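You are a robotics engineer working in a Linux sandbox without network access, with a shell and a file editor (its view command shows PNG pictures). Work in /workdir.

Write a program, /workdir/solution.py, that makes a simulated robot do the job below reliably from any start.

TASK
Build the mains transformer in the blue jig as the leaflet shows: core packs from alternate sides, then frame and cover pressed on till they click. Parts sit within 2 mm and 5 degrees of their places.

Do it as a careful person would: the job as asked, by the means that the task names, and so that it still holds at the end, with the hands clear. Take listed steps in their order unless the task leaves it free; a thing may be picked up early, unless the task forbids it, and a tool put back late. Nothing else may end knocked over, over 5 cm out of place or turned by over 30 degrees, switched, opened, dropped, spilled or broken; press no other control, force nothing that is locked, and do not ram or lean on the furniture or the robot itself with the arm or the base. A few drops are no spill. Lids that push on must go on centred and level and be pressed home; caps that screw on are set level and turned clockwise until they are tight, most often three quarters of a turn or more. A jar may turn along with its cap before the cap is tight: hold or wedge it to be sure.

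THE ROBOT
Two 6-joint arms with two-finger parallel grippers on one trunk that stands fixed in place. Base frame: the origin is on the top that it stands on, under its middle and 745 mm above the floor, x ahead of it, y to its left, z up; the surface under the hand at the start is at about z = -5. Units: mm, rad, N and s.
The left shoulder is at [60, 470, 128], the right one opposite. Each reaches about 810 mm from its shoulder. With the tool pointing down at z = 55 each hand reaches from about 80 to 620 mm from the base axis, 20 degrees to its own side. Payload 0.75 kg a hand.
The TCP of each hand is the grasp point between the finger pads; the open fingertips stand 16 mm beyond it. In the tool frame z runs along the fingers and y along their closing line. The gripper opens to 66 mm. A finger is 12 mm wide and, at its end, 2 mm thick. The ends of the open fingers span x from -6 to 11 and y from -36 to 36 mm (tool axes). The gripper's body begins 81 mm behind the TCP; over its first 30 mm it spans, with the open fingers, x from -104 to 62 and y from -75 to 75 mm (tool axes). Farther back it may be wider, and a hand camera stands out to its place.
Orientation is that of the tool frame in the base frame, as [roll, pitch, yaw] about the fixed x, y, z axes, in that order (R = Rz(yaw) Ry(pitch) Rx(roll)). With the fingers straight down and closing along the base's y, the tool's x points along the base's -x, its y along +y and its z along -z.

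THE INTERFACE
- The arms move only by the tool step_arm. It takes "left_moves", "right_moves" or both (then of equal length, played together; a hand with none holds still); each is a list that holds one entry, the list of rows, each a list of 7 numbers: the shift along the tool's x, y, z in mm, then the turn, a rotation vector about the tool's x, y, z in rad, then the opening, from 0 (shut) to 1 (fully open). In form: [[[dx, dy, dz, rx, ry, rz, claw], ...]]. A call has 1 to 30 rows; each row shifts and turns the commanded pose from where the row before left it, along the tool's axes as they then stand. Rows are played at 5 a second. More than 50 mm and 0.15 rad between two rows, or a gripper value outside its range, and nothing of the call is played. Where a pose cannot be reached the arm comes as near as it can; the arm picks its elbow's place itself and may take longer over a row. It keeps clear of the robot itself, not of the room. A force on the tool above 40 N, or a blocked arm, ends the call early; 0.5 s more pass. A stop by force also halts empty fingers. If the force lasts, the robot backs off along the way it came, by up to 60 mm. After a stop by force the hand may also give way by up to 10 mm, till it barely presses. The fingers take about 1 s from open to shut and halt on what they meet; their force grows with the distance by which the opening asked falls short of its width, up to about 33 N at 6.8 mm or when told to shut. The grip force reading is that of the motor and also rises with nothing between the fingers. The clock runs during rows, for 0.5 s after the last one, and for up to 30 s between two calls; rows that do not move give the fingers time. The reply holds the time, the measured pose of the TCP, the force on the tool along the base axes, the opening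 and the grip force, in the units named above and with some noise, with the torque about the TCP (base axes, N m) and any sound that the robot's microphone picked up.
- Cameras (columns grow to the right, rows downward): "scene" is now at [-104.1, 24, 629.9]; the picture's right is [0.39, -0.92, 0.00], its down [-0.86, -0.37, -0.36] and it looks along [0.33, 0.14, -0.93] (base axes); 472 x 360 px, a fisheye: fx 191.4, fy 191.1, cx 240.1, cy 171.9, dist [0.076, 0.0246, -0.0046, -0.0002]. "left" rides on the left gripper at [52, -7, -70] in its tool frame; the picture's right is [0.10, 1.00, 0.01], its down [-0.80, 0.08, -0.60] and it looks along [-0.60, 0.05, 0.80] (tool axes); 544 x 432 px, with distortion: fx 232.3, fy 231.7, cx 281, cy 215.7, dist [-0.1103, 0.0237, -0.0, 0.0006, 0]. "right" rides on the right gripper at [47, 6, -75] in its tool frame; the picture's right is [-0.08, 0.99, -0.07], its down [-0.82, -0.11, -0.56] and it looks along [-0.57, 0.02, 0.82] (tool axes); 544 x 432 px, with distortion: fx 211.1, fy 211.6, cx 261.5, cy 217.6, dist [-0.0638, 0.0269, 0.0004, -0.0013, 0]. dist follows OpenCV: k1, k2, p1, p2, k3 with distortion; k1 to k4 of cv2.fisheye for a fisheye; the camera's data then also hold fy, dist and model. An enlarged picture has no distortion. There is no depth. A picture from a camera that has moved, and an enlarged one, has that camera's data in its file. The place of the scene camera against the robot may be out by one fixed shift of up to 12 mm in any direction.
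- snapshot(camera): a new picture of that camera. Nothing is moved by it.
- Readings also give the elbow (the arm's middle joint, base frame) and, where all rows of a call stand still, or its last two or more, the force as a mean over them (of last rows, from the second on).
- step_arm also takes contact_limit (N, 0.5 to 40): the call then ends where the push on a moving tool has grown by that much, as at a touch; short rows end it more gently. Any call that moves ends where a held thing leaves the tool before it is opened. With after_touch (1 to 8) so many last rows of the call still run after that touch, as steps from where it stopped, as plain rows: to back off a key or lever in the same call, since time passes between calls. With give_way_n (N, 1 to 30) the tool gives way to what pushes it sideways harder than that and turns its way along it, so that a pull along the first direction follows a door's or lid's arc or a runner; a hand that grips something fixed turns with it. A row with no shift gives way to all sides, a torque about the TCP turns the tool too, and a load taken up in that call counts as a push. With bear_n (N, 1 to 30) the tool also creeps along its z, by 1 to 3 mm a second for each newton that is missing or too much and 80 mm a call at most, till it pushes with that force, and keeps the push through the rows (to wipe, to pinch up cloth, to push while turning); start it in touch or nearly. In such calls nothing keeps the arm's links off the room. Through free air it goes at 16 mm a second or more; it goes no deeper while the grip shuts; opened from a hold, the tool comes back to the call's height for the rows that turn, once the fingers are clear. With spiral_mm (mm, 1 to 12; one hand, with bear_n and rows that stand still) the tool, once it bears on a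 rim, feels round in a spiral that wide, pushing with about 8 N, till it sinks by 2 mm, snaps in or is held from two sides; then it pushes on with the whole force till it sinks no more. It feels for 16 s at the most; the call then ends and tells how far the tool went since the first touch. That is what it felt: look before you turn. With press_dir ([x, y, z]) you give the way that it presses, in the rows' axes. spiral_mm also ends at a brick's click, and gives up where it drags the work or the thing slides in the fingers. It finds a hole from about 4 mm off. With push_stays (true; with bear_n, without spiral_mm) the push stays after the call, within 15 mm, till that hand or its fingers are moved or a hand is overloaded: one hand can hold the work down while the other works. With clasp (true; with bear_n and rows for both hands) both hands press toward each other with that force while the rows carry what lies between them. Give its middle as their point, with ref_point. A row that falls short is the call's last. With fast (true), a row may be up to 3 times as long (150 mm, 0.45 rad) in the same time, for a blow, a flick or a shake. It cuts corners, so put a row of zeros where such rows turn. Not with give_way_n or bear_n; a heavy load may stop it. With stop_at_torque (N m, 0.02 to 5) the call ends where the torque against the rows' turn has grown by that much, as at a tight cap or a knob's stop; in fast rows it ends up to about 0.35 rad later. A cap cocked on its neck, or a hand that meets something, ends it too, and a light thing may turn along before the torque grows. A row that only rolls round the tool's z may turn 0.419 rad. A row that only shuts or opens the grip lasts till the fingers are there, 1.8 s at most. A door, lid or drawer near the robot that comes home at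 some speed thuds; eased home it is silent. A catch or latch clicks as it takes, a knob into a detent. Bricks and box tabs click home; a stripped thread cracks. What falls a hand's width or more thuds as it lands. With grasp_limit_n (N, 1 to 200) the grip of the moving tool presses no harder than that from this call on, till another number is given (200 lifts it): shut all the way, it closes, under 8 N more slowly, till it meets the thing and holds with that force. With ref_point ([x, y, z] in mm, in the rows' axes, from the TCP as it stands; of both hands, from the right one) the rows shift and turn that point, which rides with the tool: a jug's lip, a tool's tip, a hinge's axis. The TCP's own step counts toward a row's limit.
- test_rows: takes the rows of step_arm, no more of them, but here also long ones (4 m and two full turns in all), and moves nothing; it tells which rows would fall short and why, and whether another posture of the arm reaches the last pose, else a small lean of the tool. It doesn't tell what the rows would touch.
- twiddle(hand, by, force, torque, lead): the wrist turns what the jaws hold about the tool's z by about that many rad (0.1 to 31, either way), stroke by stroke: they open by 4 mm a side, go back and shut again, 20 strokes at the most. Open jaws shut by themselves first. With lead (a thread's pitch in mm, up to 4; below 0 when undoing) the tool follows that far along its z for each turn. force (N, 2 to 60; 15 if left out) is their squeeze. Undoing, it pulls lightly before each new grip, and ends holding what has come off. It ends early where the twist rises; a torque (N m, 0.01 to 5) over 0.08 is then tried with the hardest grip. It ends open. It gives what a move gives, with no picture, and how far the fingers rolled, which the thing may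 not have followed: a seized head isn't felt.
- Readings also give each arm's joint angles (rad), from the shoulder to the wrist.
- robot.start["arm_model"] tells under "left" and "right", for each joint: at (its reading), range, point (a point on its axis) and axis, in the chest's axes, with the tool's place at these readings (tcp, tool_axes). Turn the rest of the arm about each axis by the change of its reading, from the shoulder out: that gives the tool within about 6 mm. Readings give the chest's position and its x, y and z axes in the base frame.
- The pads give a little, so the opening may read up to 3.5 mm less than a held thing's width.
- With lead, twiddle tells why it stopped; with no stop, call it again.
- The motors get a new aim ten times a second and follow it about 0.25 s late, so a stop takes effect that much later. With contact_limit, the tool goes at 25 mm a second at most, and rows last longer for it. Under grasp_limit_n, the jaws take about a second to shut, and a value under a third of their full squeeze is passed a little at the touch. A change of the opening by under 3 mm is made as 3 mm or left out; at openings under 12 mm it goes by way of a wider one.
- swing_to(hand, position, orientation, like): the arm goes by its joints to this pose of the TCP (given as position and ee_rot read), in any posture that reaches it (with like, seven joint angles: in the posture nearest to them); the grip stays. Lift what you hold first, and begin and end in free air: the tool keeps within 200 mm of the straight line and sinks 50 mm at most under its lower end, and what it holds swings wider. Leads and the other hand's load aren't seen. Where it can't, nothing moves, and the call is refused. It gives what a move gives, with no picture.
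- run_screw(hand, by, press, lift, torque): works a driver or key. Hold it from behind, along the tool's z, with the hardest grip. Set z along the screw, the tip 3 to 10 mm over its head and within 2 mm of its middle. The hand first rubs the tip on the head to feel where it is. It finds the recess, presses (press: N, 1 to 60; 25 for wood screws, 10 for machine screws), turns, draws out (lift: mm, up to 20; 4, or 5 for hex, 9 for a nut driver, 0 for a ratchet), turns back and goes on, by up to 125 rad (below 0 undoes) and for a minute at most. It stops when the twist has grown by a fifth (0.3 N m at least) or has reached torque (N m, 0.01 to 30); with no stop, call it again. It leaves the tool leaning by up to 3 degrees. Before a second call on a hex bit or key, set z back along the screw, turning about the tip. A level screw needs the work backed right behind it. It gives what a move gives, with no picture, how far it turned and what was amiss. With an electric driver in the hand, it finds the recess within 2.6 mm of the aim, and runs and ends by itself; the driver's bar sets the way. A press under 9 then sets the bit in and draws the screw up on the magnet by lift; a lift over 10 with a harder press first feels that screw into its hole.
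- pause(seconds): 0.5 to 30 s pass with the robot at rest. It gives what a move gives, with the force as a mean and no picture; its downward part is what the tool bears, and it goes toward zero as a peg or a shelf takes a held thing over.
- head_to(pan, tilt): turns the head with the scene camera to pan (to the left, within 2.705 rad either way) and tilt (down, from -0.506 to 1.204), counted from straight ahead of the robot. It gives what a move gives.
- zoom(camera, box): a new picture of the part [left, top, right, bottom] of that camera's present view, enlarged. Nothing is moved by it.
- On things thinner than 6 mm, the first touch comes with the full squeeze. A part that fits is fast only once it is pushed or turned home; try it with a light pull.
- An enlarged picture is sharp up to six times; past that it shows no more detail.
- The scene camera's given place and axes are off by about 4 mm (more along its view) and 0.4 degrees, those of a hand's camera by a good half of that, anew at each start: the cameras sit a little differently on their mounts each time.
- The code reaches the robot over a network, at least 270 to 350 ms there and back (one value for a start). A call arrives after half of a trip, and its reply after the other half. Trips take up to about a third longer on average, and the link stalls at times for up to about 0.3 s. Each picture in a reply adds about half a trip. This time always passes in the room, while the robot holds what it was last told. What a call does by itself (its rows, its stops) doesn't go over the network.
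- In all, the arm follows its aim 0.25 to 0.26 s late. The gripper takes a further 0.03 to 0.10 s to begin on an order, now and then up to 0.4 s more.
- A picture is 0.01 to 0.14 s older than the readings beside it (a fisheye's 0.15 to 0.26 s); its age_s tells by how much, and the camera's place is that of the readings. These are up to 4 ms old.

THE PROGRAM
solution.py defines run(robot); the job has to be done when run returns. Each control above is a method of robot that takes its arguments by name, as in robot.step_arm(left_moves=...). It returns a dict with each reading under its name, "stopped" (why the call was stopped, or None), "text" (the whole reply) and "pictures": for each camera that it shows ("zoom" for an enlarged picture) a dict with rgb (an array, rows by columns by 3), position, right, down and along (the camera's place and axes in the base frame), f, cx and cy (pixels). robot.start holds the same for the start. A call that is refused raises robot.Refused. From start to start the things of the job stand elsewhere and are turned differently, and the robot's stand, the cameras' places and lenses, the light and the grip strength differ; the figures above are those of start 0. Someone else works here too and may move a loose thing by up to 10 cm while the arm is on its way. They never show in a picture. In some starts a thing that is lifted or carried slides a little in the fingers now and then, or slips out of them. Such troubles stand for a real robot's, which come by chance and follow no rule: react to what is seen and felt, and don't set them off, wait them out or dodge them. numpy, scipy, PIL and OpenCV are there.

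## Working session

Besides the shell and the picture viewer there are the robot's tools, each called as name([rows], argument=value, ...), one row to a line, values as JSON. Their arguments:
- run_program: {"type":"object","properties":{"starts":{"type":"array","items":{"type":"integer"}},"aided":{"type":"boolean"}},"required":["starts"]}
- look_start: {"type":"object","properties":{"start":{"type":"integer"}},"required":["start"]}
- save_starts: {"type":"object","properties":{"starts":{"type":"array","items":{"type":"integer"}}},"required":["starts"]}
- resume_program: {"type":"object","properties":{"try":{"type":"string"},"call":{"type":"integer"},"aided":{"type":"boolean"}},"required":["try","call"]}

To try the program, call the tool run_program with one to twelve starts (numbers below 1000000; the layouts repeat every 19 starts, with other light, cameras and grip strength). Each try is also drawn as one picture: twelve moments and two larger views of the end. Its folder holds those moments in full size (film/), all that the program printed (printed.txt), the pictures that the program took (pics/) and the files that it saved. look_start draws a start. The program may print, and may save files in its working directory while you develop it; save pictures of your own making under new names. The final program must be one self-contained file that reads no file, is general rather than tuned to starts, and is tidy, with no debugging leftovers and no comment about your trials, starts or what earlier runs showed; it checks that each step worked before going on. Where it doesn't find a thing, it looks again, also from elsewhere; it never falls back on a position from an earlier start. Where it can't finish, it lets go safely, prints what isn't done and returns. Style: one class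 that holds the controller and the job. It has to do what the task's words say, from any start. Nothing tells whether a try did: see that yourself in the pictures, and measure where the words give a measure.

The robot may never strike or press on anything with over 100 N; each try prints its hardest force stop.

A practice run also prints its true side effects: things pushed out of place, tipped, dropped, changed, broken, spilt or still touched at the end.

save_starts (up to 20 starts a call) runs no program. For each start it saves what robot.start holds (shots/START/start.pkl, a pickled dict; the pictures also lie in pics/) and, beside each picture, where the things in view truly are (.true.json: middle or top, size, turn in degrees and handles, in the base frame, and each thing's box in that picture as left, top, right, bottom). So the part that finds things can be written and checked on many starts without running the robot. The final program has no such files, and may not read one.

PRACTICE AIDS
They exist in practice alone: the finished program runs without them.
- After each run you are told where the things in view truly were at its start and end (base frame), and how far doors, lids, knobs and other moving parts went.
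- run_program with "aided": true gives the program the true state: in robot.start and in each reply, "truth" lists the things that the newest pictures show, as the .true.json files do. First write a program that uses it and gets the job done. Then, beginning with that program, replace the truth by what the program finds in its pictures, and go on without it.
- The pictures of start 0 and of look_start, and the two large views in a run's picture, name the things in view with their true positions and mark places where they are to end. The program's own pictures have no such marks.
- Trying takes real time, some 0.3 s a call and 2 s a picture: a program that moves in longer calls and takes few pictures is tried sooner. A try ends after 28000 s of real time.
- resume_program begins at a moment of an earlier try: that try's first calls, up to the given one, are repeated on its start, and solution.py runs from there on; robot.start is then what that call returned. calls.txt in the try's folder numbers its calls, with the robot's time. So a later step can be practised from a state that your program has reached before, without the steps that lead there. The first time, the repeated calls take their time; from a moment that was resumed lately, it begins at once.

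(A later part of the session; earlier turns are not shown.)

```bash
cd /workdir && ls && wc -l src/* && cat tr.py && cat dev/x10.py
```

```text
dev
ed.py
exp.py
lg.py
make.py
mont.py
mv.sh
old
pics
resume.txt
runs
shots
show.py
solution.py
src
start0
sumr.py
tr.py
zm.py
   102 src/a_geom.py
   321 src/b_shapes.py
   211 src/c_vision.py
    78 src/d_arm.py
   234 src/e_search.py
   337 src/f_motion.py
   390 src/g_look.py
   779 src/h_job.py
  2452 total
"""tr.py run start [from to] [extra regex]: compact story with true pack offsets"""
import sys,glob,re,numpy as np
def parse(l):
    T=[(m[1],np.array(m.groups()[1:4],float),float(m[5]),m[6]) for m in re.finditer(r'(\S\S) (-?\d+),(-?\d+),(-?\d+) y(-?\d+) t(\d+)',l)]
    c=[t for t in T if t[0]=='ma']
    if not c: return l
    _,p,y,t=c[0]; a=np.radians(y); R=np.array([[np.cos(a),np.sin(a)],[-np.sin(a),np.cos(a)]])
    return f'coil t{t} '+' '.join('%s%d:%.0f/%.0f'%(n[0],z,x,yy)+(f't{tt}' if tt!='0' else '') for z,n,x,yy,tt in sorted((q[2]-p[2],n,*(R@(q-p)[:2]),tt) for n,q,_,tt in T if n!='ma'))
f=glob.glob(f'/workdir/runs/{int(sys.argv[1]):03d}_start{sys.argv[2]}/log.txt')[0]
a,b=(int(sys.argv[3]),int(sys.argv[4])) if len(sys.argv)>4 else (0,99999)
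pat='pinched|MISHAP|found'+('|'+sys.argv[5] if len(sys.argv)>5 else '')
for l in open(f):
    m=re.match(r'\[(\d+)\]',l)
    if not(m and a<=int(m[1])<=b): continue
    if ' TRUE ' in l: print(m[0],parse(l))
    elif re.search(pat,l): print(re.sub(r'(\.\d)\d+(?=[^\[]*\])',r'\1',re.sub(' +',' ',l.strip()))[:130])
def run(robot):
    """leaves one I pack shifted, to try the examination and the pushing back"""
    seed = int(abs(robot.start['pictures']['scene']['rgb'][:40].sum())) if robot.start['time'] < 1 else 0
    robot = DBG.wrap(robot, globals())
    rng = np.random.default_rng(seed)
    skip = {int(rng.choice([2, 4, 6]))} if seed else set()
    off = [(0, 4), (0, -5), (-4, -3), (-4, 2.5)][rng.integers(4)]
    if skip == {2} and off[0]: off = (-9, off[1])
    DBG.say('SKIP', skip, off)
    class Skipper(TransformerBuilder):
        def put(self, step):
            if self.checked in skip:
                step = placed(step, step.pose @ shift(*off))
            return super().put(step)
        def check(self, step):
            if self.checked in skip:
                self.built[-1] = placed(self.built[-1], self.site(step))
                return skip.clear()
            return super().check(step)
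    Skipper(robot).build()
```

```bash
cd /workdir && cat src/h_job.py
```

```text
    # ---- choosing a grasp

    def grips(self, shape):
        """Costs and tool poses, in the part's frame, of the ways to hold it in the jig."""
        for (yaw, dear), (x, z, off), pitch in itertools.product(*GRIPS[shape.name], PITCHES):
            yield dear + off, tips_at(flat(x * self.scale, 0, z * self.scale, yaw * DEG), pitch)

    def any_grips(self, shape):
        """The same for all the ways in which a part can be carried."""
        for k, side, (rank, z), pitch in itertools.product(
                range(4), (0, -1, 1), enumerate(HEIGHTS[shape.name]), np.arange(-31, 32) * 0.1):
            aside = side * OFF_CENTRE[shape.name][k % 2]
            if aside or not side:
                spot = turn(z=k * 90 * DEG) @ shift(aside * self.scale, 0, z * self.scale)
                unusual = all((k * 90 - yaw) % 180 for yaw, _ in GRIPS[shape.name][0])
                yield 0.7 * unusual + 0.8 * abs(side) + 0.3 * rank, tips_at(spot, pitch)

    def width(self, shape, grip):
        return WIDTHS[shape.name][np.abs(grip[:2, 1]).argmax()] * self.scale

    def site(self, step):
        """A part's place on the jig; the later parts follow the coil's play in its pocket.

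        An I pack, which is free to the sides, goes halfway between the coil and the jig there.
        """
        place = frame(step.pose[:3, :3], step.pose[:3, 3] * self.scale)
        if step.shape is COIL:
            return place
        coil = self.built[0].pose
        x, y = np.clip(apply(coil, (0, 0, 45))[:2], -0.7, 0.7)
        return flat(x, y / 2 if step.shape is I_PACK else y, 0, yaw_of(coil)) @ place

    def entry(self, step):
        return self.site(step) @ frame(at=np.multiply(ENTRY[step.shape.name], self.scale))

    def arrival(self, step):
        return self.entry(step) @ shift(*ARRIVAL[step.shape.name])

    def strain(self, *tools):
        """How awkward these tool poses are; infinite if one of them cannot be taken."""
        room, lean = np.inf, lean_of(tools[0])
        for tool in tools:
            room = min(room, self.room_at(tool)) if lean < MOST_LEAN else 0
            if room < 3:
                return np.inf
        q = self.joints_for(tools[0])
        return (2 * max(0, abs(q[5]) - 2.6) + 2 * max(0, 1.0 - q[2]) + 0.5 * lean + 1.5 * lean ** 2
                + 0.04 * max(0, 20 - room) + 0.1 * max(0, 10 - room))

    def pick_cost(self, part, grip, index=None):
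        """How awkward it is to take a part with this grip, which must not catch the core too."""
        pick, width = part.pose @ grip, self.width(part.shape, grip)
        hover, opening = pick @ shift(z=-HOVER), min(FULL_OPENING, width + 14)
        cost = self.strain(pick, hover)
        if cost == np.inf or any(clearance(pack, apply(pick, nipped(round(width)))).min() < 1.1
                                 for pack in self.assembly()[1:] if overlap(part, pack, 30)):
            return np.inf
        spare = min(leeway([self.joints_for(pick)], opening),
                    leeway([self.joints_for(hover)], FULL_OPENING))
        cost += 0.3 * max(0, 8 - spare) if spare > -1 else np.inf
        points = apply(pick, swept(round(width), round(opening)))
        raised = corners(part)[:, 2].min() > self.table() + REST / 2
        room = min(points[:, 2].min() + 3 - self.table(), *(
            clearance(body, points).min()
            for k, body in enumerate([*self.loose, *self.assembly(), self.jig, *self.fixtures])
            if k != index and not (raised and is_rest(body.shape))))
        return cost + 0.4 * max(0, 5 - room) + 5 * (room < 0.7)

    def each_arm(self):
        """Lets each arm be the working one in turn, for planning; gives the cost of the change."""
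        working = self.arm
        for self.arm in self.arms:
            yield 0.2 * (self.arm is not working)
        self.arm = working

    def plans(self, step, parts):
        """The ways to take one of these loose parts straight to its place."""
        poses = [self.jig.pose @ pose(step) for pose in (self.site, self.entry, self.arrival)]
        poses.append(shift(z=25) @ poses[-1])
        turned = [(index, rocked(part, (0, 0, angle))) for index, part in parts
                  for angle in (0, np.pi)[:1 if part.shape is E_PACK else 2]
                  if up_of(part)[2] > 0 and not leans(part)]
        plans = []
        for change in self.each_arm():
            for cost, grip in self.grips(step.shape):
                cost += change + self.strain(*(pose @ grip for pose in poses))
                plans += [Plan(cost + self.pick_cost(part, grip, k), self.arm, k, part, grip)
                          for k, part in turned if cost < np.inf]
        return cheapest(plans)

    def relays(self, step, parts):
        """The ways to take one of these parts and set it down where it lies better."""
        holds = []
        for change in self.each_arm():
            holds += [Plan(cost + change + self.pick_cost(part, grip, k), self.arm, k, part, grip)
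                      for cost, grip in self.any_grips(step.shape) for k, part in parts]
        return self.with_berths(step, cheapest(holds))

    def clear_spots(self, part):
        """Spots on the table that have been seen empty, first those between a part and the jig."""
        near = 0.7 * self.jig.pose[:3, 3] + 0.3 * middle(part)
        return sorted((spot for spot in self.free_spots if all(
            clearance(body, spot + (0, 0, 5)) > 55 for body in self.things() + self.fixtures)),
            key=lambda spot: norm(spot - near))

    def onward(self, step, berth):
        """What it costs to go on with a part from where it has been set down."""
        if up_of(berth)[2] > 0:
            return min((plan.cost for plan in self.plans(step, [(None, berth)])), default=np.inf)
        righting = [cost + self.pick_cost(berth, grip) + 2 * lean_of(grip) ** 2
                    for _ in self.each_arm() for cost, grip in self.any_grips(step.shape)
                    if abs(lean_of(grip) - 0.8) < 0.05]
        return 3 * tilt_of(berth.pose) + min(12, *righting)

    def berths(self, step, holds, face):
        """Adds to ways of holding a part where to set it down on this face."""
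        fitting = sorted((hold for hold in holds if lean_of(face @ hold.grip) < MOST_LEAN),
                         key=lambda hold: hold.cost + 2 * lean_of(face @ hold.grip) ** 2)[:12]
        plans = []
        for spot in self.clear_spots(fitting[0].part)[:16] if fitting else []:
            for yaw in np.arange(0, 360, 45) * DEG:
                berth = set_on(Body(step.shape, turn(z=yaw) @ face, self.scale), spot)
                ways = cheapest([
                    hold._replace(cost=hold.cost + self.pick_cost(berth, hold.grip), berth=berth)
                    for _ in self.each_arm() for hold in fitting if hold.arm is self.arm])
                plans += cheapest(way._replace(cost=way.cost + 2 + self.onward(step, berth))
                                  for way in ways[:1])
            if len(plans) > 8:
                break
        return plans

    def with_berths(self, step, holds):
        return cheapest(plan for face in FACES for plan in self.berths(step, holds, face))

    # ---- taking a part

    def inspect(self, index):
        """Measures a loose part and its neighbours from above; False if it isn't there."""
        tilt = 0.003 + 0.08 * leans(self.loose[index])
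        self.forget(PART_SLOTS, (7, 7, 6, tilt, tilt, 0.04))
        near = [k for k, b in enumerate(self.loose)
                if k != index and overlap(b, self.loose[index], 25) and not is_rest(b.shape)]
        part = self.locate(self.loose[index], PART_SLOTS, [self.loose[k] for k in near])
        if (part is None or corners(part)[:, 2].min() < self.table() - 8
                or any(collides(part, other) for other in self.assembly())):
            return False
        self.loose[index] = part
        for k in near:
            other = self.loose[k]
            found = self.match(self.view, other, spread(5, 2.5, 0.005, 0.04))
            if found.support > 0.7:
                self.loose[k] = found.body
        self.loose[index] = self.which_way(part, spread(1.5, 1, tilt, 0.01))
        return True

    def which_way(self, part, doubt):
        """Tells a part's pose from others in which it looks much the same."""
        swapped = ends_swapped(self.view, part, self.in_the_way(part))
        part = upended(part) if swapped else part
        poses = [part, rocked(part, part.pose[:3, :3] @ LOOKALIKE[part.shape.name] * DEG)]
        if swapped is None and not is_pack(part.shape):
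            poses.append(upended(part))
        as_is, *rivals = (self.match(self.view, body, doubt) for body in poses)
        best = max(rivals, key=lambda found: found.support)
        return best.body if best.support > as_is.support + 0.05 else part

    def grasp(self, index, grip):
        """Takes a part that has just been measured from above; False if it has gone.

        Edges of the jig and the core can pass for an I pack, so one must be seen well there.
        A grasp that fails is not tried again in the same way.
        """
        part = self.loose[index]
        width = self.width(part.shape, grip)
        clear = TIP[2] + 6 - apply(inv(part.pose @ grip), corners(part))[:, 2].min()
        self.arm.refused.append(self.joints_for(part.pose @ grip))
        self.set_claw(width + 14)
        self.glide(part.pose @ grip @ shift(z=-clear - 2), 6.0)
        deceptive = part.shape is I_PACK and overlap(part, self.jig)
        seen = self.locate(part, PART_SLOTS, least=0.8 if deceptive else 0.55)
        if seen is None and self.shows(self.view, part):
            return False
        self.loose[index] = part = seen or part
        pick = part.pose @ grip
        self.settle(pick @ shift(z=-clear), 1.5, 3.0)
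        self.glide(pick, 2.5)
        around = self.settle(pick, 1.0, 0.8) < 3
        relative = inv(self.tool()) @ part.pose
        if around:
            self.set_claw(0)
        DBG.say('closed', self.opening(), width, self.reading[self.arm.hand + '_grip_force'], self.miss(pick)[:3])  # dbg
        if not around or abs(self.opening() + 1 - width) > 4:
            raise RuntimeError(f"the fingers did not close on the {part.shape.name}")
        del self.loose[index], self.arm.refused[-1]
        self.grip = grip
        self.held = placed(part, nudged(inv(grip), gap(inv(grip), relative) * (1, 0, 1, 0, 1, 0)))
        if part.shape is E_PACK and overlap(part, self.assembly()[0]):
            self.glide(part.pose @ shift(-33 * self.scale, 0, 2) @ grip)
        self.rise(18)
        return True

    def holding(self):
        return self.held and abs(self.opening() + 1 - self.width(self.held.shape, self.grip)) < 5

    def check_held(self, play=0.2):
        """Measures how the part sits in the fingers, where it may have slid down or turned."""
        self.steady()
        self.held = self.held._replace(scale=self.scale)
        part, tool = self.in_hand(), self.tool()
        if not self.holding():
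            raise RuntimeError(f"the {part.shape.name} slipped out of the fingers")
        view, others = self.hand_view(corners(part), 12), self.in_the_way(part)
        shown, whole = (len(outline(view, part, hiding)[0]) for hiding in (others, others[:1]))
        covered, axes, fits = shown < max(0.7 * whole, 40), np.eye(7), []
        axes[:6, :6] = np.kron(np.eye(2), tool[:3, :3])
        for aside, pitch in ((play, 0.025), (4, 0.18)):
            doubt = np.diag(np.square([aside, play / 2, aside, 0.01, pitch, 0.01, 0]))
            found = self.match(view, part, axes @ doubt @ axes.T + spread(0, 3, 0, 0), tool[:3, 1])
            fits.append(found._replace(support=found.support - 0.06 * len(fits)))
            if covered or found.support > 0.8:
                break
        found = max(fits, key=lambda found: found.support)
        grip = inv(found.body.pose) @ tool
        slid = gap(self.grip @ frame(at=TIP), grip @ frame(at=TIP))
        credible = found.support > (0.7 if covered else 0.5) and norm(slid[:3]) < 14
        if credible:
            self.held = placed(part, inv(grip))
        if not covered and (not credible or norm(slid[3:]) > 0.25):
            self.chances = 0
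            raise RuntimeError(f"the {part.shape.name} has shifted in the fingers")

    def obstructs(self, part):
        """Whether a loose part lies on the jig or on another part."""
        return overlap(part, self.jig, -5) or any(
            overlap(part, other, -5) and middle(part)[2] > middle(other)[2] + 3
            for other in self.loose if not is_rest(other.shape))

    def fetch(self, step):
        """Tries to get a part for this step into a hand."""
        if not self.parts(step.shape):
            self.look_for(step.shape, self.haunts[step.shape.name][-1][0])
        parts = self.parts(step.shape)
        if not parts:
            raise LookupError(f"no {step.shape.name} can be found")
        parts = [(index, part) for index, part in parts if self.obstructs(part)] or parts
        parts += [(index, upended(part)) for index, part in parts
                  if is_pack(part.shape) and up_of(part)[2] < 1]
        plans = self.plans(step, parts) if self.checked < self.faulty else []
        if not plans or plans[0].cost > 4:
            plans = cheapest(plans + self.relays(step, parts))
        if not plans:
            self.distrust(parts[0][0])
            raise RuntimeError(f"no hand can take the {step.shape.name}")
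        _, arm, index, part, grip, berth = plans[0]
        DBG.say('plan', plans[0].cost, arm.hand, part.pose[:3, 3], grip[:3, 0], len(plans), berth and berth.pose[:3, 3])  # dbg
        self.loose[index] = part
        self.use(arm)
        self.set_claw(FULL_OPENING)
        self.travel(part.pose @ grip @ shift(z=-HOVER))
        before, there = self.pick_cost(part, grip, index), self.inspect(index)
        if there and (self.pick_cost(self.loose[index], grip, index) > before + 1.5
                      or norm(gap(part.pose, self.loose[index].pose)[3:]) > 0.5):
            return
        if there and self.grasp(index, grip):
            self.chances = 0 if berth else 2
            self.check_held(0.8)
        else:
            self.rise(50)
            self.distrust(index)

    def distrust(self, index):
        """Looks anew for a part that doesn't seem to be where it was seen."""
        self.phantoms.append(self.loose.pop(index))
        self.look_for(self.phantoms[-1].shape, middle(self.phantoms[-1]))

    def release(self):
        """Opens the fingers where the hand stands, without strain in the arm."""
        self.held = None
        self.play([self.joints()])
        self.set_claw(self.opening() + 14)

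    def set_down(self, berth):
        """Lowers the held part onto the table."""
        self.lower(inv(self.jig.pose) @ shift(z=-10) @ berth.pose, 0.6)
        part = levelled(self.in_hand())
        self.loose.append(set_on(part, (*middle(part)[:2], self.table())))
< truncated lines 287-448 >
...turn off < 2.5

    def put(self, step):
        """Puts the held part in its place on the jig."""
        self.clicked, self.chances = False, self.chances - 1
        self.travel(self.aim(self.arrival(step)))
        self.watch()
        self.unsure = True
        self.settle(self.aim(self.entry(step)), 2, 2)
        for _ in range(4):
            self.watch()
            if self.settle(self.aim(self.entry(step)), 0.5, 1.2) < 1.5:
                break
        else:
            raise RuntimeError(f"the {step.shape.name} could not be lined up with its place")
        self.way_out = self.aim(self.entry(step))
        if not self.insert(step):
            raise RuntimeError(f"the {step.shape.name} would not go home")
        self.leave_in_jig()

    def leave_in_jig(self):
        part, step = moved(self.in_hand(), inv(self.jig.pose)), STEPS[len(self.built)]
        self.built.append(placed(part, self.site(step)) if self.clicked else part)
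        self.way_out, self.clicked = None, False
        self.release()
        self.rise(22)

    # ---- checking the work

    def measure(self, k):
        """Measures where a part sits on the jig; gives how far its middle is from its place."""
        part = self.assembly()[k]
        view, centre = self.hand_view(corners(part), 14), shift(z=part.shape.high[2] / 2)
        tries = [(spread(1, 0.6, 0.008, 0.03), 0.6)]
        if self.shows(view, part):
            tries.append((spread(5, 2, 0.03, 0.1), 0.75))
        for doubt, least in tries:
            found = self.match(view, part, doubt)
            if found.support > least:
                self.built[k] = moved(found.body, inv(self.jig.pose))
                DBG.say('RESULT', k, part.shape.name, gap(centre, inv(self.site(STEPS[k])) @ self.built[k].pose @ centre) * DBG.U)  # dbg
                return gap(centre, inv(self.site(STEPS[k])) @ self.built[k].pose @ centre)
        return np.full(6, np.inf)

    def sits(self, k, leniency=1):
        return (np.abs(self.measure(k)) < np.multiply(TOLERANCE, leniency)).all()

    def review(self):
        """Makes sure that the coil still stands in its pocket."""
        poses = self.viewpoints(self.jig.pose[:3, 3], (130,), 20)
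        for q in sorted(poses, key=lambda q: norm(q - self.joints()))[:13:6]:
            self.travel(q)
            self.watch()
            if self.sits(0, 1.5):
                return
        if poses:
            raise LookupError("the coil no longer stands in its pocket")

    def pinch(self, spot, opening=0.0):
        """Closes the fingers on the core at a spot of the jig, which squares what they meet.

        Gives the width that they felt.
        """
        plans = []
        for change in self.each_arm():
            for yaw, pitch in itertools.product((0, np.pi), PITCHES):
                grip = tips_at(spot @ turn(z=yaw), pitch)
                cost = self.strain(self.jig.pose @ grip, shift(z=40) @ self.jig.pose @ grip)
                turning = norm(self.joints_for(self.jig.pose @ grip) - self.joints())
                plans.append(Plan(cost + change + 0.02 * turning, self.arm, None, None, grip))
        if not cheapest(plans):
            return 0.0
        plan = cheapest(plans)[0]
        self.use(plan.arm)
        self.set_claw(FULL_OPENING)
        above = max(corners(part)[:, 2].max() for part in self.built[1:]) - spot[2, 3]
        self.travel(shift(z=above + 20) @ self.jig.pose @ plan.grip)
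        self.watch()
        self.settle(shift(z=above + 7) @ self.jig.pose @ plan.grip, 1.5, 3)
        self.settle(self.jig.pose @ plan.grip, 0.7, 1.2)
        if norm(self.miss(self.jig.pose @ plan.grip)[:3]) < 3.5:
            self.set_claw(opening)
        DBG.say('pinched', self.opening() / self.scale, self.miss(self.jig.pose @ plan.grip)[:3])  # dbg
        width = (self.opening() + 1) / self.scale
        self.release()
        self.rise(above + 20)
        self.watch()
        return width

    def close_layer(self, k, tight=False):
        """Pushes the I pack of this step up to its E pack; tells whether both were felt.

        Packs that are squeezed tight may spring apart, so a hair's gap is better.
        """
        spot = self.site(STEPS[k]) @ flat(18.3 * self.scale, 0, 2.5, np.pi / 2)
        return abs(self.pinch(spot, 0 if tight else 45 * self.scale + 0.8) - 45) < 1.5 and tight

    def align_layer(self, k):
        """Brings the ends of the I pack of this step in line with its E pack."""
        self.pinch(self.site(STEPS[k]) @ shift(4.5 * self.scale, 0, 2.5))

    def square(self, k):
        """Squares the layer that this I pack completes; tells whether it sits well."""
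        felt = False
        for left in range(4, -1, -1):
            self.measure(0)
            e_off, i_off = self.measure(k - 1), self.measure(k)
            seen = np.inf not in (e_off[0], i_off[0])
            if left and (min(e_off[0], i_off[0]) < -0.8 if seen else not felt):
                felt = self.close_layer(k, tight=not seen)
                if not (felt or seen):
                    break
            elif left and 1.0 < abs(i_off[1]) < np.inf:
                self.align_layer(k)
            else:
                break
        return (np.abs([e_off, i_off]) < TOLERANCE).all() if seen else felt

    def low_viewpoints(self, pack):
        """The ways for an arm to look nearly level at the outer side of a pack of the core."""
        plans = []
        for change in self.each_arm():
            for aside, out, up, pitch in itertools.product(
                    (0, -0.3, 0.3), (55, 80, 105, 130), (15, 30), (0.3, 0.5, 0.7)):
                grip = tips_at(turn(z=aside) @ shift(-out, 0, up), -pitch)
                eye, tool = apply(grip, self.arm.mount[:3, 3]), pack.pose @ grip
                q = [self.joints_for(tool)]
                if eye[2] < -0.38 * eye[0] and min(*self.room(q), leeway(q, FULL_OPENING)) > 9:
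                    cost = self.strain(tool) + change + abs(aside) + 0.005 * out
                    plans.append(Plan(cost, self.arm, None, pack, grip))
        return cheapest(plans)

    def examine_end(self, steps):
        """Looks level at the covered packs of these steps, which show at one end of the core.

        Notes an I pack that has sprung out, and gives how far the others are from their places.
        """
        core = self.assembly()
        plans = self.low_viewpoints(core[next(k for k in steps if core[k].shape is I_PACK)])
        if not plans:
            return {}
        self.use(plans[0].arm)
        self.set_claw(FULL_OPENING)
        self.travel(plans[0].part.pose @ plans[0].grip)
        if not self.locate(self.jig, JIG_SLOTS):
            return {}
        packs = {k: Body(STEPS[k].shape, self.jig.pose @ self.site(STEPS[k]), self.scale)
                 for k in steps}
        view = self.hand_view(np.concatenate([corners(part) for part in core[1:]]), 14)
        gone = [k for k, pack in packs.items()
                if pack.shape is I_PACK and slot_contrast(view, pack) > 0.22]
        DBG.view('core %s %s' % (list(steps), [(int(100 * slot_contrast(view, p)), *overhang(view, p)[:2].round(1).tolist()) for p in packs.values()]), view, self.assembly(), [self.jig], plans[0].cost)  # dbg
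        self.faulty = min([self.faulty, *gone])
        return {k: overhang(view, pack) for k, pack in packs.items() if k not in gone}

    def examine_core(self):
        """Looks at the lower layers from both ends, and pushes back packs that have shifted."""
        covered = range(1, len(self.built) - 2)
        for first in covered[1:4:2]:
            for _ in range(3):
                offs = self.examine_end([k for k in covered if (k - first) % 4 < 2])
                fixes = [(self.close_layer, k) for k, off in offs.items() if off[0] < -2.5]
                fixes += [(self.align_layer, k) for k, off in offs.items() if abs(off[1]) > 1.6]
                for fix, k in fixes:
                    fix(k + k % 2)
                if not fixes:
                    break

    def take_back(self):
        """Counts the uppermost part of the work as a loose one again."""
        self.loose.append(moved(self.built.pop(), self.jig.pose))
        self.checked = len(self.built)

    def check(self, step):
        """Looks whether the part that has just been put sits as it should."""
        k = len(self.built) - 1
        self.watch()
        if step.shape is I_PACK:
            good = self.square(k)
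        else:
            if step.shape is not COVER and k:
                self.measure(0)
            good = self.sits(k, 2 if step.shape is E_PACK else 1)
        DBG.truth('', self.jig.pose[:3, 3])  # dbg
        if not good and step.shape.name in CLICKING:
            print(f"The {step.shape.name} has clicked, but was not seen in its place.")
        elif not good:
            self.take_back()
            raise RuntimeError(f"the {step.shape.name} does not sit in its place")
        elif step.shape is I_PACK:
            self.examine_core()

    # ---- after a mishap

    def free_hand(self):
        """Gets the hand clear of the work after a mishap."""
        if self.held and self.clicked:
            self.leave_in_jig()
        way_out, self.way_out = self.way_out, None
        if self.held and not self.holding():
            self.lost, self.held = self.in_hand(), None
        if not (self.held or self.arm.claw):
            self.set_claw(self.opening() + 14)
        elif self.held and way_out is not None:
            self.glide(way_out)
        if leeway([self.joints()], self.opening()) < 3:
            self.play([self.joints_for(shift(z=35) @ self.tool() @ shift(z=-10))])
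        elif self.tool()[2, 3] < self.table() + 150:
            self.rise(45 if self.arm.adrift or not self.held else 25)
        if self.arm.adrift:
            self.reset_command()

    def recover(self):
        """Looks anew at a part that has been dropped, and at what it may have fallen on."""
        self.free_hand()
        if self.lost:
            spot = np.r_[middle(self.lost)[:2], self.table()]
            self.loose = [part for part in self.loose
                          if part.shape is not self.lost.shape or norm(middle(part) - spot) > 60]
            self.haunts[self.lost.shape.name].append((spot, LEANING))
            self.look_for(self.lost.shape, spot)
        self.lost, self.troubled = None, False

    def stand_down(self):
        """Sets down what is still held, on a clear spot if it can, and parks the arm."""
        failures = (RuntimeError, LookupError, ValueError, self.robot.Refused)
        with contextlib.suppress(*failures):
            self.free_hand()
            if self.held:
                self.lay_aside(STEPS[self.checked])
        with contextlib.suppress(*failures):
            if self.held:
                self.set_down(set_on(self.in_hand(), (*middle(self.in_hand())[:2], self.table())))
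            self.park()

    # ---- the job

    def fold_arms(self):
        for self.arm in self.arms:
            q = self.joints()
            self.play(self.along([q, np.r_[q[0], PARKED[1:5], q[5]], PARKED], 27))
            self.reset_command()

    def calibrate(self):
        """Calibrates both arms on the jig, which also shows the scene camera's error."""
        sights = 0
        for arm in self.arms:
            self.use(arm)
            sights += self.calibrate_arm()
        if not sights:
            raise RuntimeError("no hand camera has seen the jig")
        error = self.jig.pose[:3, 3] - self.scene_jig
        self.scene_fix = shift(*error[:2])
        self.fixtures[-1] = moved(self.fixtures[-1], frame(at=error))
        DBG.checkpoint(self, 'calibrated')  # dbg

    def prepare(self):
        """Looks the work over after a mishap, and clears the way down to a faulty layer."""
        if self.unsure and self.built:
            self.review()
            if self.checked == LAST_PACK + 1:
                for k in range(LAST_PACK, 0, -2):
                    if not any(self.close_layer(k, tight=True) for _ in range(2)):
                        self.faulty = k
                        break
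                self.examine_core()
        self.unsure = False
        if self.checked > self.faulty and not any(
                self.obstructs(part) for _, part in self.parts(STEPS[self.checked].shape)):
            print(f"Step {self.faulty + 1} has come undone, so step {self.checked} is taken back.")
            self.take_back()
        if self.checked == self.faulty:
            self.faulty, self.lost = np.inf, self.loose.pop()
            self.recover()

    def advance(self):
        """Works on the leaflet's next step; False if that is not done yet."""
        DBG.checkpoint(self, STEPS[self.checked].shape.name)  # dbg
        if len(self.built) == self.checked and not self.held:
            self.prepare()
            self.fetch(STEPS[self.checked])
        step = STEPS[self.checked]
        if self.held and self.chances:
            DBG.checkpoint(self, 'held')  # dbg
            self.put(step)
        elif self.held:
            self.lay_aside(step)
        if len(self.built) == self.checked:
            return False
        self.check(step)
        self.checked, self.unsure = self.checked + 1, False
        return True

    def persist(self, attempt, tries=4):
        """Repeats an attempt until it is through, and sorts things out after each mishap."""
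        for _ in range(tries):
            try:
                if self.troubled:
                    self.recover()
                if attempt() is not False:
                    return
            except (RuntimeError, ValueError, self.robot.Refused) as mishap:
                print(f"Mishap in step {self.checked + 1}: {mishap}.")
                self.troubled = True
                DBG.say('MISHAP', mishap); DBG.checkpoint(self, 'mishap')  # dbg
        raise LookupError("too many tries have failed")

    def build(self):
        """Does the whole job, or stands down and tells what is left of it."""
        try:
            for stage in (self.fold_arms, self.find_jig, self.find_leaflet, self.calibrate,
                          self.find_parts):
                if DBG.restore(self): break  # dbg
                self.persist(stage)
            for _ in range(3 * len(STEPS)):
                self.persist(self.advance, 30)
                if self.checked == len(STEPS):
                    break
            else:
                raise LookupError("the core keeps coming apart")
            DBG.checkpoint(self, 'done')  # dbg
            self.persist(self.park)
            print("The transformer is built; the frame and the cover have clicked.")
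        except LookupError as reason:
            self.stand_down()
            undone = ", ".join(step.shape.name for step in STEPS[self.checked:])
            print(f"Stopped, as {reason}.  Not done: {undone or 'parking the arms'}.")


def run(robot):
    robot = DBG.wrap(robot, globals())  # dbg
    TransformerBuilder(robot).build()
```

```bash
cd /workdir && sed -n 285,450p src/h_job.py
```

```text
        part = levelled(self.in_hand())
        self.loose.append(set_on(part, (*middle(part)[:2], self.table())))
        self.release()
        self.rise(40)

    def lay_aside(self, step):
        """Sets the held part down where it can be taken afresh."""
        hold = Plan(0, self.arm, None, self.in_hand(), inv(self.held.pose))
        plans = self.with_berths(step, [hold])
        if not plans:
            raise LookupError(f"there is no place to set the {step.shape.name} down")
        DBG.say('berth', plans[0].cost, middle(plans[0].berth), up_of(plans[0].berth))  # dbg
        self.travel(shift(z=20) @ plans[0].berth.pose @ inv(self.held.pose))
        self.set_down(plans[0].berth)

    # ---- putting a part in its place

    def aim(self, place):
        """The tool pose that brings the held part to a place on the jig."""
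        return self.jig.pose @ place @ inv(self.held.pose)

    def off(self, place):
        """How far the held part is from a place on the jig, along the place's axes."""
        return gap(frame(), inv(self.jig.pose @ place) @ self.in_hand().pose)

    def watch(self):
        """Measures the jig and the held part from where the hand is."""
        if self.held:
            self.check_held()
        for _ in range(2):
            if self.locate(self.jig, JIG_SLOTS):
                return
            self.forget(JIG_SLOTS, (5, 5, 3, 0, 0, 0.03), 0.7)
        raise RuntimeError("the jig was not seen")

    def lower(self, place, hardest, close=1.0):
        """Lowers the held part bit by bit, pushing harder (N) where it sticks.

        Tells whether it has come close (mm) to the height of its place.
        """
        force = 0.0
        for _ in range(60):
            height = -self.miss(self.aim(place))[2]
            DBG.say('lower', force, self.off(place) * DBG.U, self.reading[self.arm.hand + '_force'])  # dbg
            if height < close or force > hardest:
                break
            if force:
                self.trim(self.aim(shift(z=height - 1) @ place), 0.4, 2, (0, 0, -force))
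            else:
                self.glide(self.aim(shift(z=max(height - 5, close - 1.8)) @ place), 2.0)
            sunk = height + self.miss(self.aim(place))[2]
            if sunk > (2 if force else 3):
                force = 0.0
            elif sunk < 0.5 or not force:
                force = 1.3 * force + 0.25
        return height < close

    def thread(self, place):
        """Eases the held E pack into the coil, by too little to tip it; tells whether it is in.

        Its legs point a little downward, since a push on the outer edge of the I pack below
        would roll that away.
        """
        aside, dipped = 0.0, turn(y=0.06) @ shift(-18 * self.scale)
        for _ in range(5):
            if not self.sits(0):
                break
            before, within = (place @ shift(-x * self.scale, aside, 0.5) @ dipped
                              for x in (11.3, 4.5))
            self.glide(self.aim(shift(z=0.7) @ before), 2.0)
            if self.settle(self.aim(before), 0.5, 0.7, (0, 0, -0.1)) > 2.5:
                self.watch()
                continue
            self.glide(self.aim(within), 2.0)
            self.settle(self.aim(within), 1.5, 1.0, (0, 0, -0.3), 3)
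            self.watch()
            standing = self.sits(0)
            leg = apply(self.in_hand().pose, np.multiply((18, 0, LAYER / 2), self.scale))
            reached = COIL.high[0] * self.scale - abs(apply(inv(self.assembly()[0].pose), leg)[0])
            DBG.say('thread', standing, reached, self.off(within) * DBG.U)  # dbg
            if standing and reached > 1.3:
                return True
            aside = np.clip(aside - 0.3 * self.off(place)[1], -1.2, 1.2)
            self.glide(self.way_out)
            self.watch()
        return False

    def slide(self, place):
        """Slides the held pack towards the coil, easing it sideways where it catches."""
        ahead, force = (self.jig.pose @ place)[:3, 0], 0.0
        while force <= 3 and self.off(place)[2] < 5:
            short = -self.off(place)[0]
            DBG.say('slide', force, self.off(place) * DBG.U, self.reading[self.arm.hand + '_force'])  # dbg
            if short < 0.6:
                return True
            if force:
                self.trim(self.aim(place @ shift(min(1 - short, 0))), 0.4, 1,
                          force * ahead - (0, 0, 0.3))
            else:
                self.glide(self.aim(place @ shift(min(8 - short, 0), 0, 0.5)), 2.0)
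            gained = short + self.off(place)[0]
            force = 0.0 if gained > (2 if force else 4) else 1.2 * force + 0.2
        return False

    def straddle(self, place):
        """Tilts the held frame and hooks its lower foot behind the uppermost I pack.

        That pack lies loose, and a foot that came down on it would roll it off the core.
        """
        for x, z in ((-2.5, 38), (-2.5, 31), (0, 31)):
            goal = self.aim(place @ shift(x, 0, z * self.scale) @ turn(y=-0.08))
            self.glide(goal, 2.0)
            self.settle(goal, 1.0, 1.2, tries=4)

    def check_deck(self):
        """Makes sure that no pack has dropped out of the core, while the frame can come off."""
        if self.locate(self.jig, JIG_SLOTS) and litter(
                self.view, self.jig, self.in_the_way(self.jig)) > 50:
            self.chances = 0
            raise RuntimeError("a pack has dropped out of the core")

    def press(self):
        """Presses down harder and harder until it clicks."""
        q = self.joints()
        for force in np.arange(4, 40, 2.0):
            if self.clicked or self.load() > 33:
                break
            self.play([q] * 2, (0, 0, -force))
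            DBG.say('press', force, self.reading[self.arm.hand + '_force'], gap(forward(self.arm.shoulder, q), self.read()) * DBG.U)  # dbg
        self.play([self.joints()] * 2)

    def snap_on(self, shape, place):
        """Lowers the held frame or cover and presses it on; tells whether it has clicked."""
        if shape is FRAME:
            self.straddle(place)
        down = self.lower(place, 6, 2.5)
        if shape is FRAME and not self.clicked:
            self.check_deck()
        if down:
            self.press()
        return self.clicked

    def insert(self, step):
        """Brings the held part from its entry to its place; tells whether it got there.

        An E pack goes in clear of the layer below, where the coil has room for that.
        """
        place = track = self.site(step)
        if step.shape.name in CLICKING:
            return self.snap_on(step.shape, place)
        if step.shape is E_PACK:
            track = place @ shift(z=2 * (len(self.built) < LAST_PACK - 1))
            if not self.thread(track):
                return False
        for _ in range(3):
            arrived = self.slide(track) if is_pack(step.shape) else self.lower(place, 6)
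            if arrived:
                self.settle(self.aim(place), 0.7, 1.0, (0, 0, -0.3), 6)
            self.watch()
            DBG.say('seen', self.off(place) * DBG.U)  # dbg
            off = np.abs(self.off(place)[:3]).max()
            if off < 1.2 or not arrived:
                break
        return off < 2.5

    def put(self, step):
```

```bash
cd /workdir && for s in 179 182 186 187; do echo "=== $s"; python tr.py 51 $s 0 1100 'SKIP|core|undone' | grep -v found | head -32; done
```

```text
=== 179
[0] SKIP {4} (-4, -3)
[117] coil t0 
[171] coil t0 e-15:-4/-0
[211] coil t0 e-15:-4/-0 s-15:18/0
[263] coil t0 e-15:-5/-1 s-15:18/0 e-7:4/0
[363] coil t0 e-15:-4/-0 s-15:18/0 s-14:-29/-4t90 e-7:4/0 e1:-4/-0
[407] coil t0 e-15:-4/-0 s-15:18/0 s-14:-29/-4t90 e-7:4/0 e1:-4/-0 s1:18/0
[412] V137 core [2, 3] [(-2, 0.0, -0.6), (-2, 0.0, 0.3)] 1.255
[418] V139 core [1, 4] [(49, -11.0, -3.0), (55, -14.0, -1.8)] 1.150
[433] pinched 52.116 [3.1 2.3 1.7]
[447] pinched 53.781 [-0.0 0.2 0.6]
[458] V145 core [1, 4] [(54, -7.0, 0.6), (54, -5.0, 1.8)] 1.150
[467] pinched 52.116 [2.9 2.4 0.8]
[477] V149 core [1, 4] [(50, -7.0, 1.5), (53, -2.0, 2.1)] 1.150
[485] pinched 52.112 [3.1 2.2 1.4]
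[544] MISHAP stopped in row 6 (right hand): the held thing left the tool; the commanded pose is now the measured one
[658] coil t0 e-15:-4/-0 s-15:17/0 e-7:4/0 s-7:-18/-0
[664] V195 core [2] [(-2, 0.0, -0.3)] 1.255
[714] coil t0 e-15:-4/-0 s-15:17/0 e-7:4/0 s-7:-18/-1 e1:-5/-1
[754] coil t0 e-15:-4/-0 s-15:17/0 e-7:4/0 s-7:-18/-1 e1:-5/-1 s1:17/0
[759] V230 core [2, 3] [(0, 0.0, -0.6), (0, 0.0, -0.6)] 1.257
[765] V232 core [1, 4] [(-2, 0.0, 0.6), (1, 0.0, -0.3)] 1.157
[818] coil t0 e-15:-4/-0 s-15:17/0 e-7:4/0 s-7:-18/-1 e1:-5/-1 s1:17/0 e8:5/-1
[867] pinched 45.419 [ 0.0 0.0 -0.1 ]
[875] coil t0 e-15:-4/-0 s-15:17/0 e-7:4/0 s-7:-18/-1 e1:-5/-1 s1:17/0 e8:4/0 s8:-18/-1
[881] V272 core [2, 3, 6] [(1, 0.0, -0.6), (0, 0.0, -0.3), (1, 0.0, -0.6)] 1.258
[887] V274 core [1, 4, 5] [(-1, 1.0, 0.3), (0, 0.0, -0.3), (-1, 0.0, -0.3)] 1.157
[950] coil t0 e-15:-4/-0 s-15:18/-1 e-7:4/0 s-7:-17/-0 c-1:0/0 e1:-4/-0 s1:17/0 e8:4/0 s8:-18/-1
[995] coil t0 e-15:-4/-0 s-15:18/-1 e-7:4/0 s-7:-18/-1 c-1:0/0 e1:-4/-0 s1:17/0 e8:4/0 s8:-18/-1 t29:0/0
=== 182
[0] SKIP {6} (-4, -3)
[130] coil t0 
[193] coil t0 e-15:5/-0
[244] pinched 45.862 [-0.1 -0.0 0.4]
[252] coil t0 e-15:4/0 s-15:-17/0
[312] coil t0 e-15:4/0 s-15:-17/0 e-7:-5/0
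[357] coil t0 e-15:4/0 s-15:-58/5 e-7:-4/1 s-7:19/1
[363] V114 core [2] [(47, -4.0, -4.2)] 1.272
[503] coil t0 e-15:5/-1 s-15:-17/-0
[562] coil t0 e-15:5/0 s-15:-17/1 e-7:-4/-0
[602] coil t0 e-15:5/0 s-15:-17/1 e-7:-4/-0 s-7:18/1
[608] V182 core [2] [(3, 1.0, 0.3)] 1.481
[678] coil t0 e-15:5/0 s-15:-17/1 e-7:-4/-0 s-7:18/1 e1:4/0
[867] coil t0 e-15:5/0 e-7:-4/-0 s-7:18/1 e1:4/0 s1:-21/-2 e8:-4/1
[995] pinched 45.885 [0.2 0.0 0.5]
[1003] coil t0 e-15:5/0 s-15:-17/1 e-7:-4/-0 s-7:18/1 e1:4/0 s1:-21/-2 e8:-4/-0 s8:17/0
[1009] V296 core [2, 3, 6] [(1, 0.0, 0.6), (-1, 0.0, 0.0), (0, -3.0, -2.4)] 1.481
[1018] pinched 45.465 [ 0.0 -0.0 0.1]
[1032] pinched 53.694 [-0.2 -0.5 0.1]
[1043] V302 core [2, 3, 6] [(3, 0.0, 0.6), (2, 0.0, 0.0), (1, 0.0, 0.6)] 1.481
[1049] V304 core [1, 4, 5] [(1, 0.0, -0.6), (3, 0.0, -0.3), (1, 0.0, -0.3)] 1.481
=== 186
[0] SKIP {6} (-4, -3)
[118] coil t0 
[183] coil t0 e-16:-4/-0
[200] MISHAP stopped in row 6 (left hand): the held thing left the tool; the commanded pose is now the measured one
[264] pinched 44.150 [0.0 0.5 0.0]
[272] coil t0 e-16:-4/-0 s-16:18/1
[329] coil t0 e-16:-4/-0 s-16:18/1 e-8:4/0
[384] pinched 45.929 [ 0.0 -0.2 -1.1 ]
[392] coil t0 e-16:-4/-0 s-16:18/1 e-8:5/0 s-8:-18/0
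[399] V126 core [2] [(1, 1.0, -0.3)] 1.468
[486] coil t0 e-16:-5/-0 s-16:18/1 e-8:4/0 s-8:-19/0 e0:-6/-0
[609] coil t0 e-16:-4/-0 s-16:19/1 s-16:29/3t90 e-8:5/0 s-8:-18/0 e0:-6/-0 e8:4/1
[683] coil t0 e-16:-4/-0 s-16:19/1 s-16:29/3t90 e-8:5/0 s-8:-18/0 e0:-6/-0 e8:4/1 s8:-19/-1t180
[689] V205 core [2, 3, 6] [(0, -10.0, -2.7), (38, 0.0, 0.9), (51, -6.0, 2.4)] 1.468
[699] pinched 52.251 [-0.1 -2.8 0.7]
[718] pinched 53.629 [0.0 0. 0.9]
[728] V211 core [2, 3, 6] [(-4, -8.0, -2.4), (43, 1.0, 0.6), (61, -6.0, 2.1)] 1.268
[742] pinched 52.245 [-0.2 -3.1 0.7]
[756] pinched 53.623 [-0.3 0.3 0.6]
[766] V217 core [2, 3, 6] [(-5, -8.0, -2.4), (38, 0.0, 0.9), (58, -2.0, 2.4)] 1.268
[774] pinched 52.244 [-0.3 -2.7 1.4 ]
[787] pinched 53.621 [ 0.0 -1.1 -0.3]
[799] V223 core [1, 4, 5] [(-3, 0.0, -0.6), (-2, 0.0, -0.6), (-3, -1.0, -0.6)] 1.469
[939] pinched 46.122 [-0.3 -0.5 1.0]
[947] coil t0 e-16:-5/-0 s-16:18/-0 e-8:4/0 s-8:-19/-1 e0:-4/-0 s0:19/-0
[952] V266 core [2, 3] [(1, 1.0, 0.6), (1, 0.0, 0.3)] 1.268
[958] V268 core [1, 4] [(-3, 0.0, -0.3), (0, 0.0, -0.3)] 1.469
[1009] coil t0 e-16:-4/-0 s-16:19/-0 e-8:5/0 s-8:-18/-1 e0:-4/-0 s0:20/-0 e8:5/0
[1035] MISHAP stopped in row 7 (right hand): the held thing left the tool; the commanded pose is now the measured one
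[1094] coil t0 e-16:-4/-0 s-8:-18/-1 e0:-4/-0 e8:5/0 s8:-19/1t180
[1100] V315 core [2, 3, 6] [(1, 0.0, 0.6), (-2, 0.0, 0.6), (-1, -1.0, 0.9)] 1.468
=== 187
[0] SKIP {4} (-4, -3)
[117] coil t0 
[173] coil t0 e-15:-4/0
[214] coil t0 e-15:-4/0 s-15:18/1
[272] coil t0 e-15:-4/0 s-15:18/1 e-7:5/0
[414] coil t0 e-15:-4/0 s-15:18/-1 s-14:-35/-4t90 e-7:5/0 e0:-5/-0
[471] coil t0 e-15:-4/0 s-15:18/0 s-14:-34/-3t90 e-7:5/0 e0:-6/0 s0:17/0
[476] V144 core [2, 3] [(3, -1.0, 0.0), (0, -1.0, -0.3)] 1.278
[482] V146 core [1, 4] [(51, 1.0, 0.3), (47, -10.0, 2.4)] 1.475
[627] pinched 46.101 [ 0.1 -0.4 -0.1]
[635] coil t0 e-15:-4/0 s-15:18/-0 e-7:4/1 s-7:-18/-1
[642] V187 core [2] [(1, -1.0, 0.0)] 1.478
[704] coil t0 e-15:-4/0 s-15:18/0 e-7:4/0 s-7:-18/-1 e0:-5/-0
[752] coil t0 e-15:-4/0 s-15:18/0 e-7:4/0 s-7:-18/-1 e0:-5/-0 s0:17/-1
[759] V222 core [2, 3] [(2, -1.0, 0.0), (1, 0.0, -0.3)] 1.478
[765] V224 core [1, 4] [(1, 1.0, 0.3), (4, 0.0, -0.3)] 1.467
[832] coil t0 e-15:-4/-0 s-15:19/-1 e-7:5/0 s-7:-17/-2 e0:-4/-1 s0:18/-2 e8:4/-0
[899] pinched 46.094 [0.1 0.1 0.9]
[914] pinched 46.095 [0.3 0.8 1.6]
[922] coil t0 e-15:-4/0 s-15:18/-0 e-7:5/0 s-7:-17/0 e0:-4/0 s0:16/-1 e8:4/0 s8:-18/1
[927] V271 core [2, 3, 6] [(1, -1.0, 0.0), (1, 0.0, 0.0), (1, 1.0, 0.9)] 1.278
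[933] V273 core [1, 4, 5] [(-1, 0.0, 0.3), (2, 0.0, 0.0), (0, 0.0, 0.0)] 1.467
[1015] coil t0 e-15:-4/0 s-15:17/0 e-7:4/0 s-7:-17/-0 c-2:0/0 e0:-4/0 s0:17/-1 e8:4/0 s8:-17/-0
[1065] coil t0 e-15:-4/0 s-15:17/-0 e-7:4/0 s-7:-17/0 c-2:0/0 e0:-4/0 s0:17/-1 e8:4/0 s8:-17/0 t28:0/0
```

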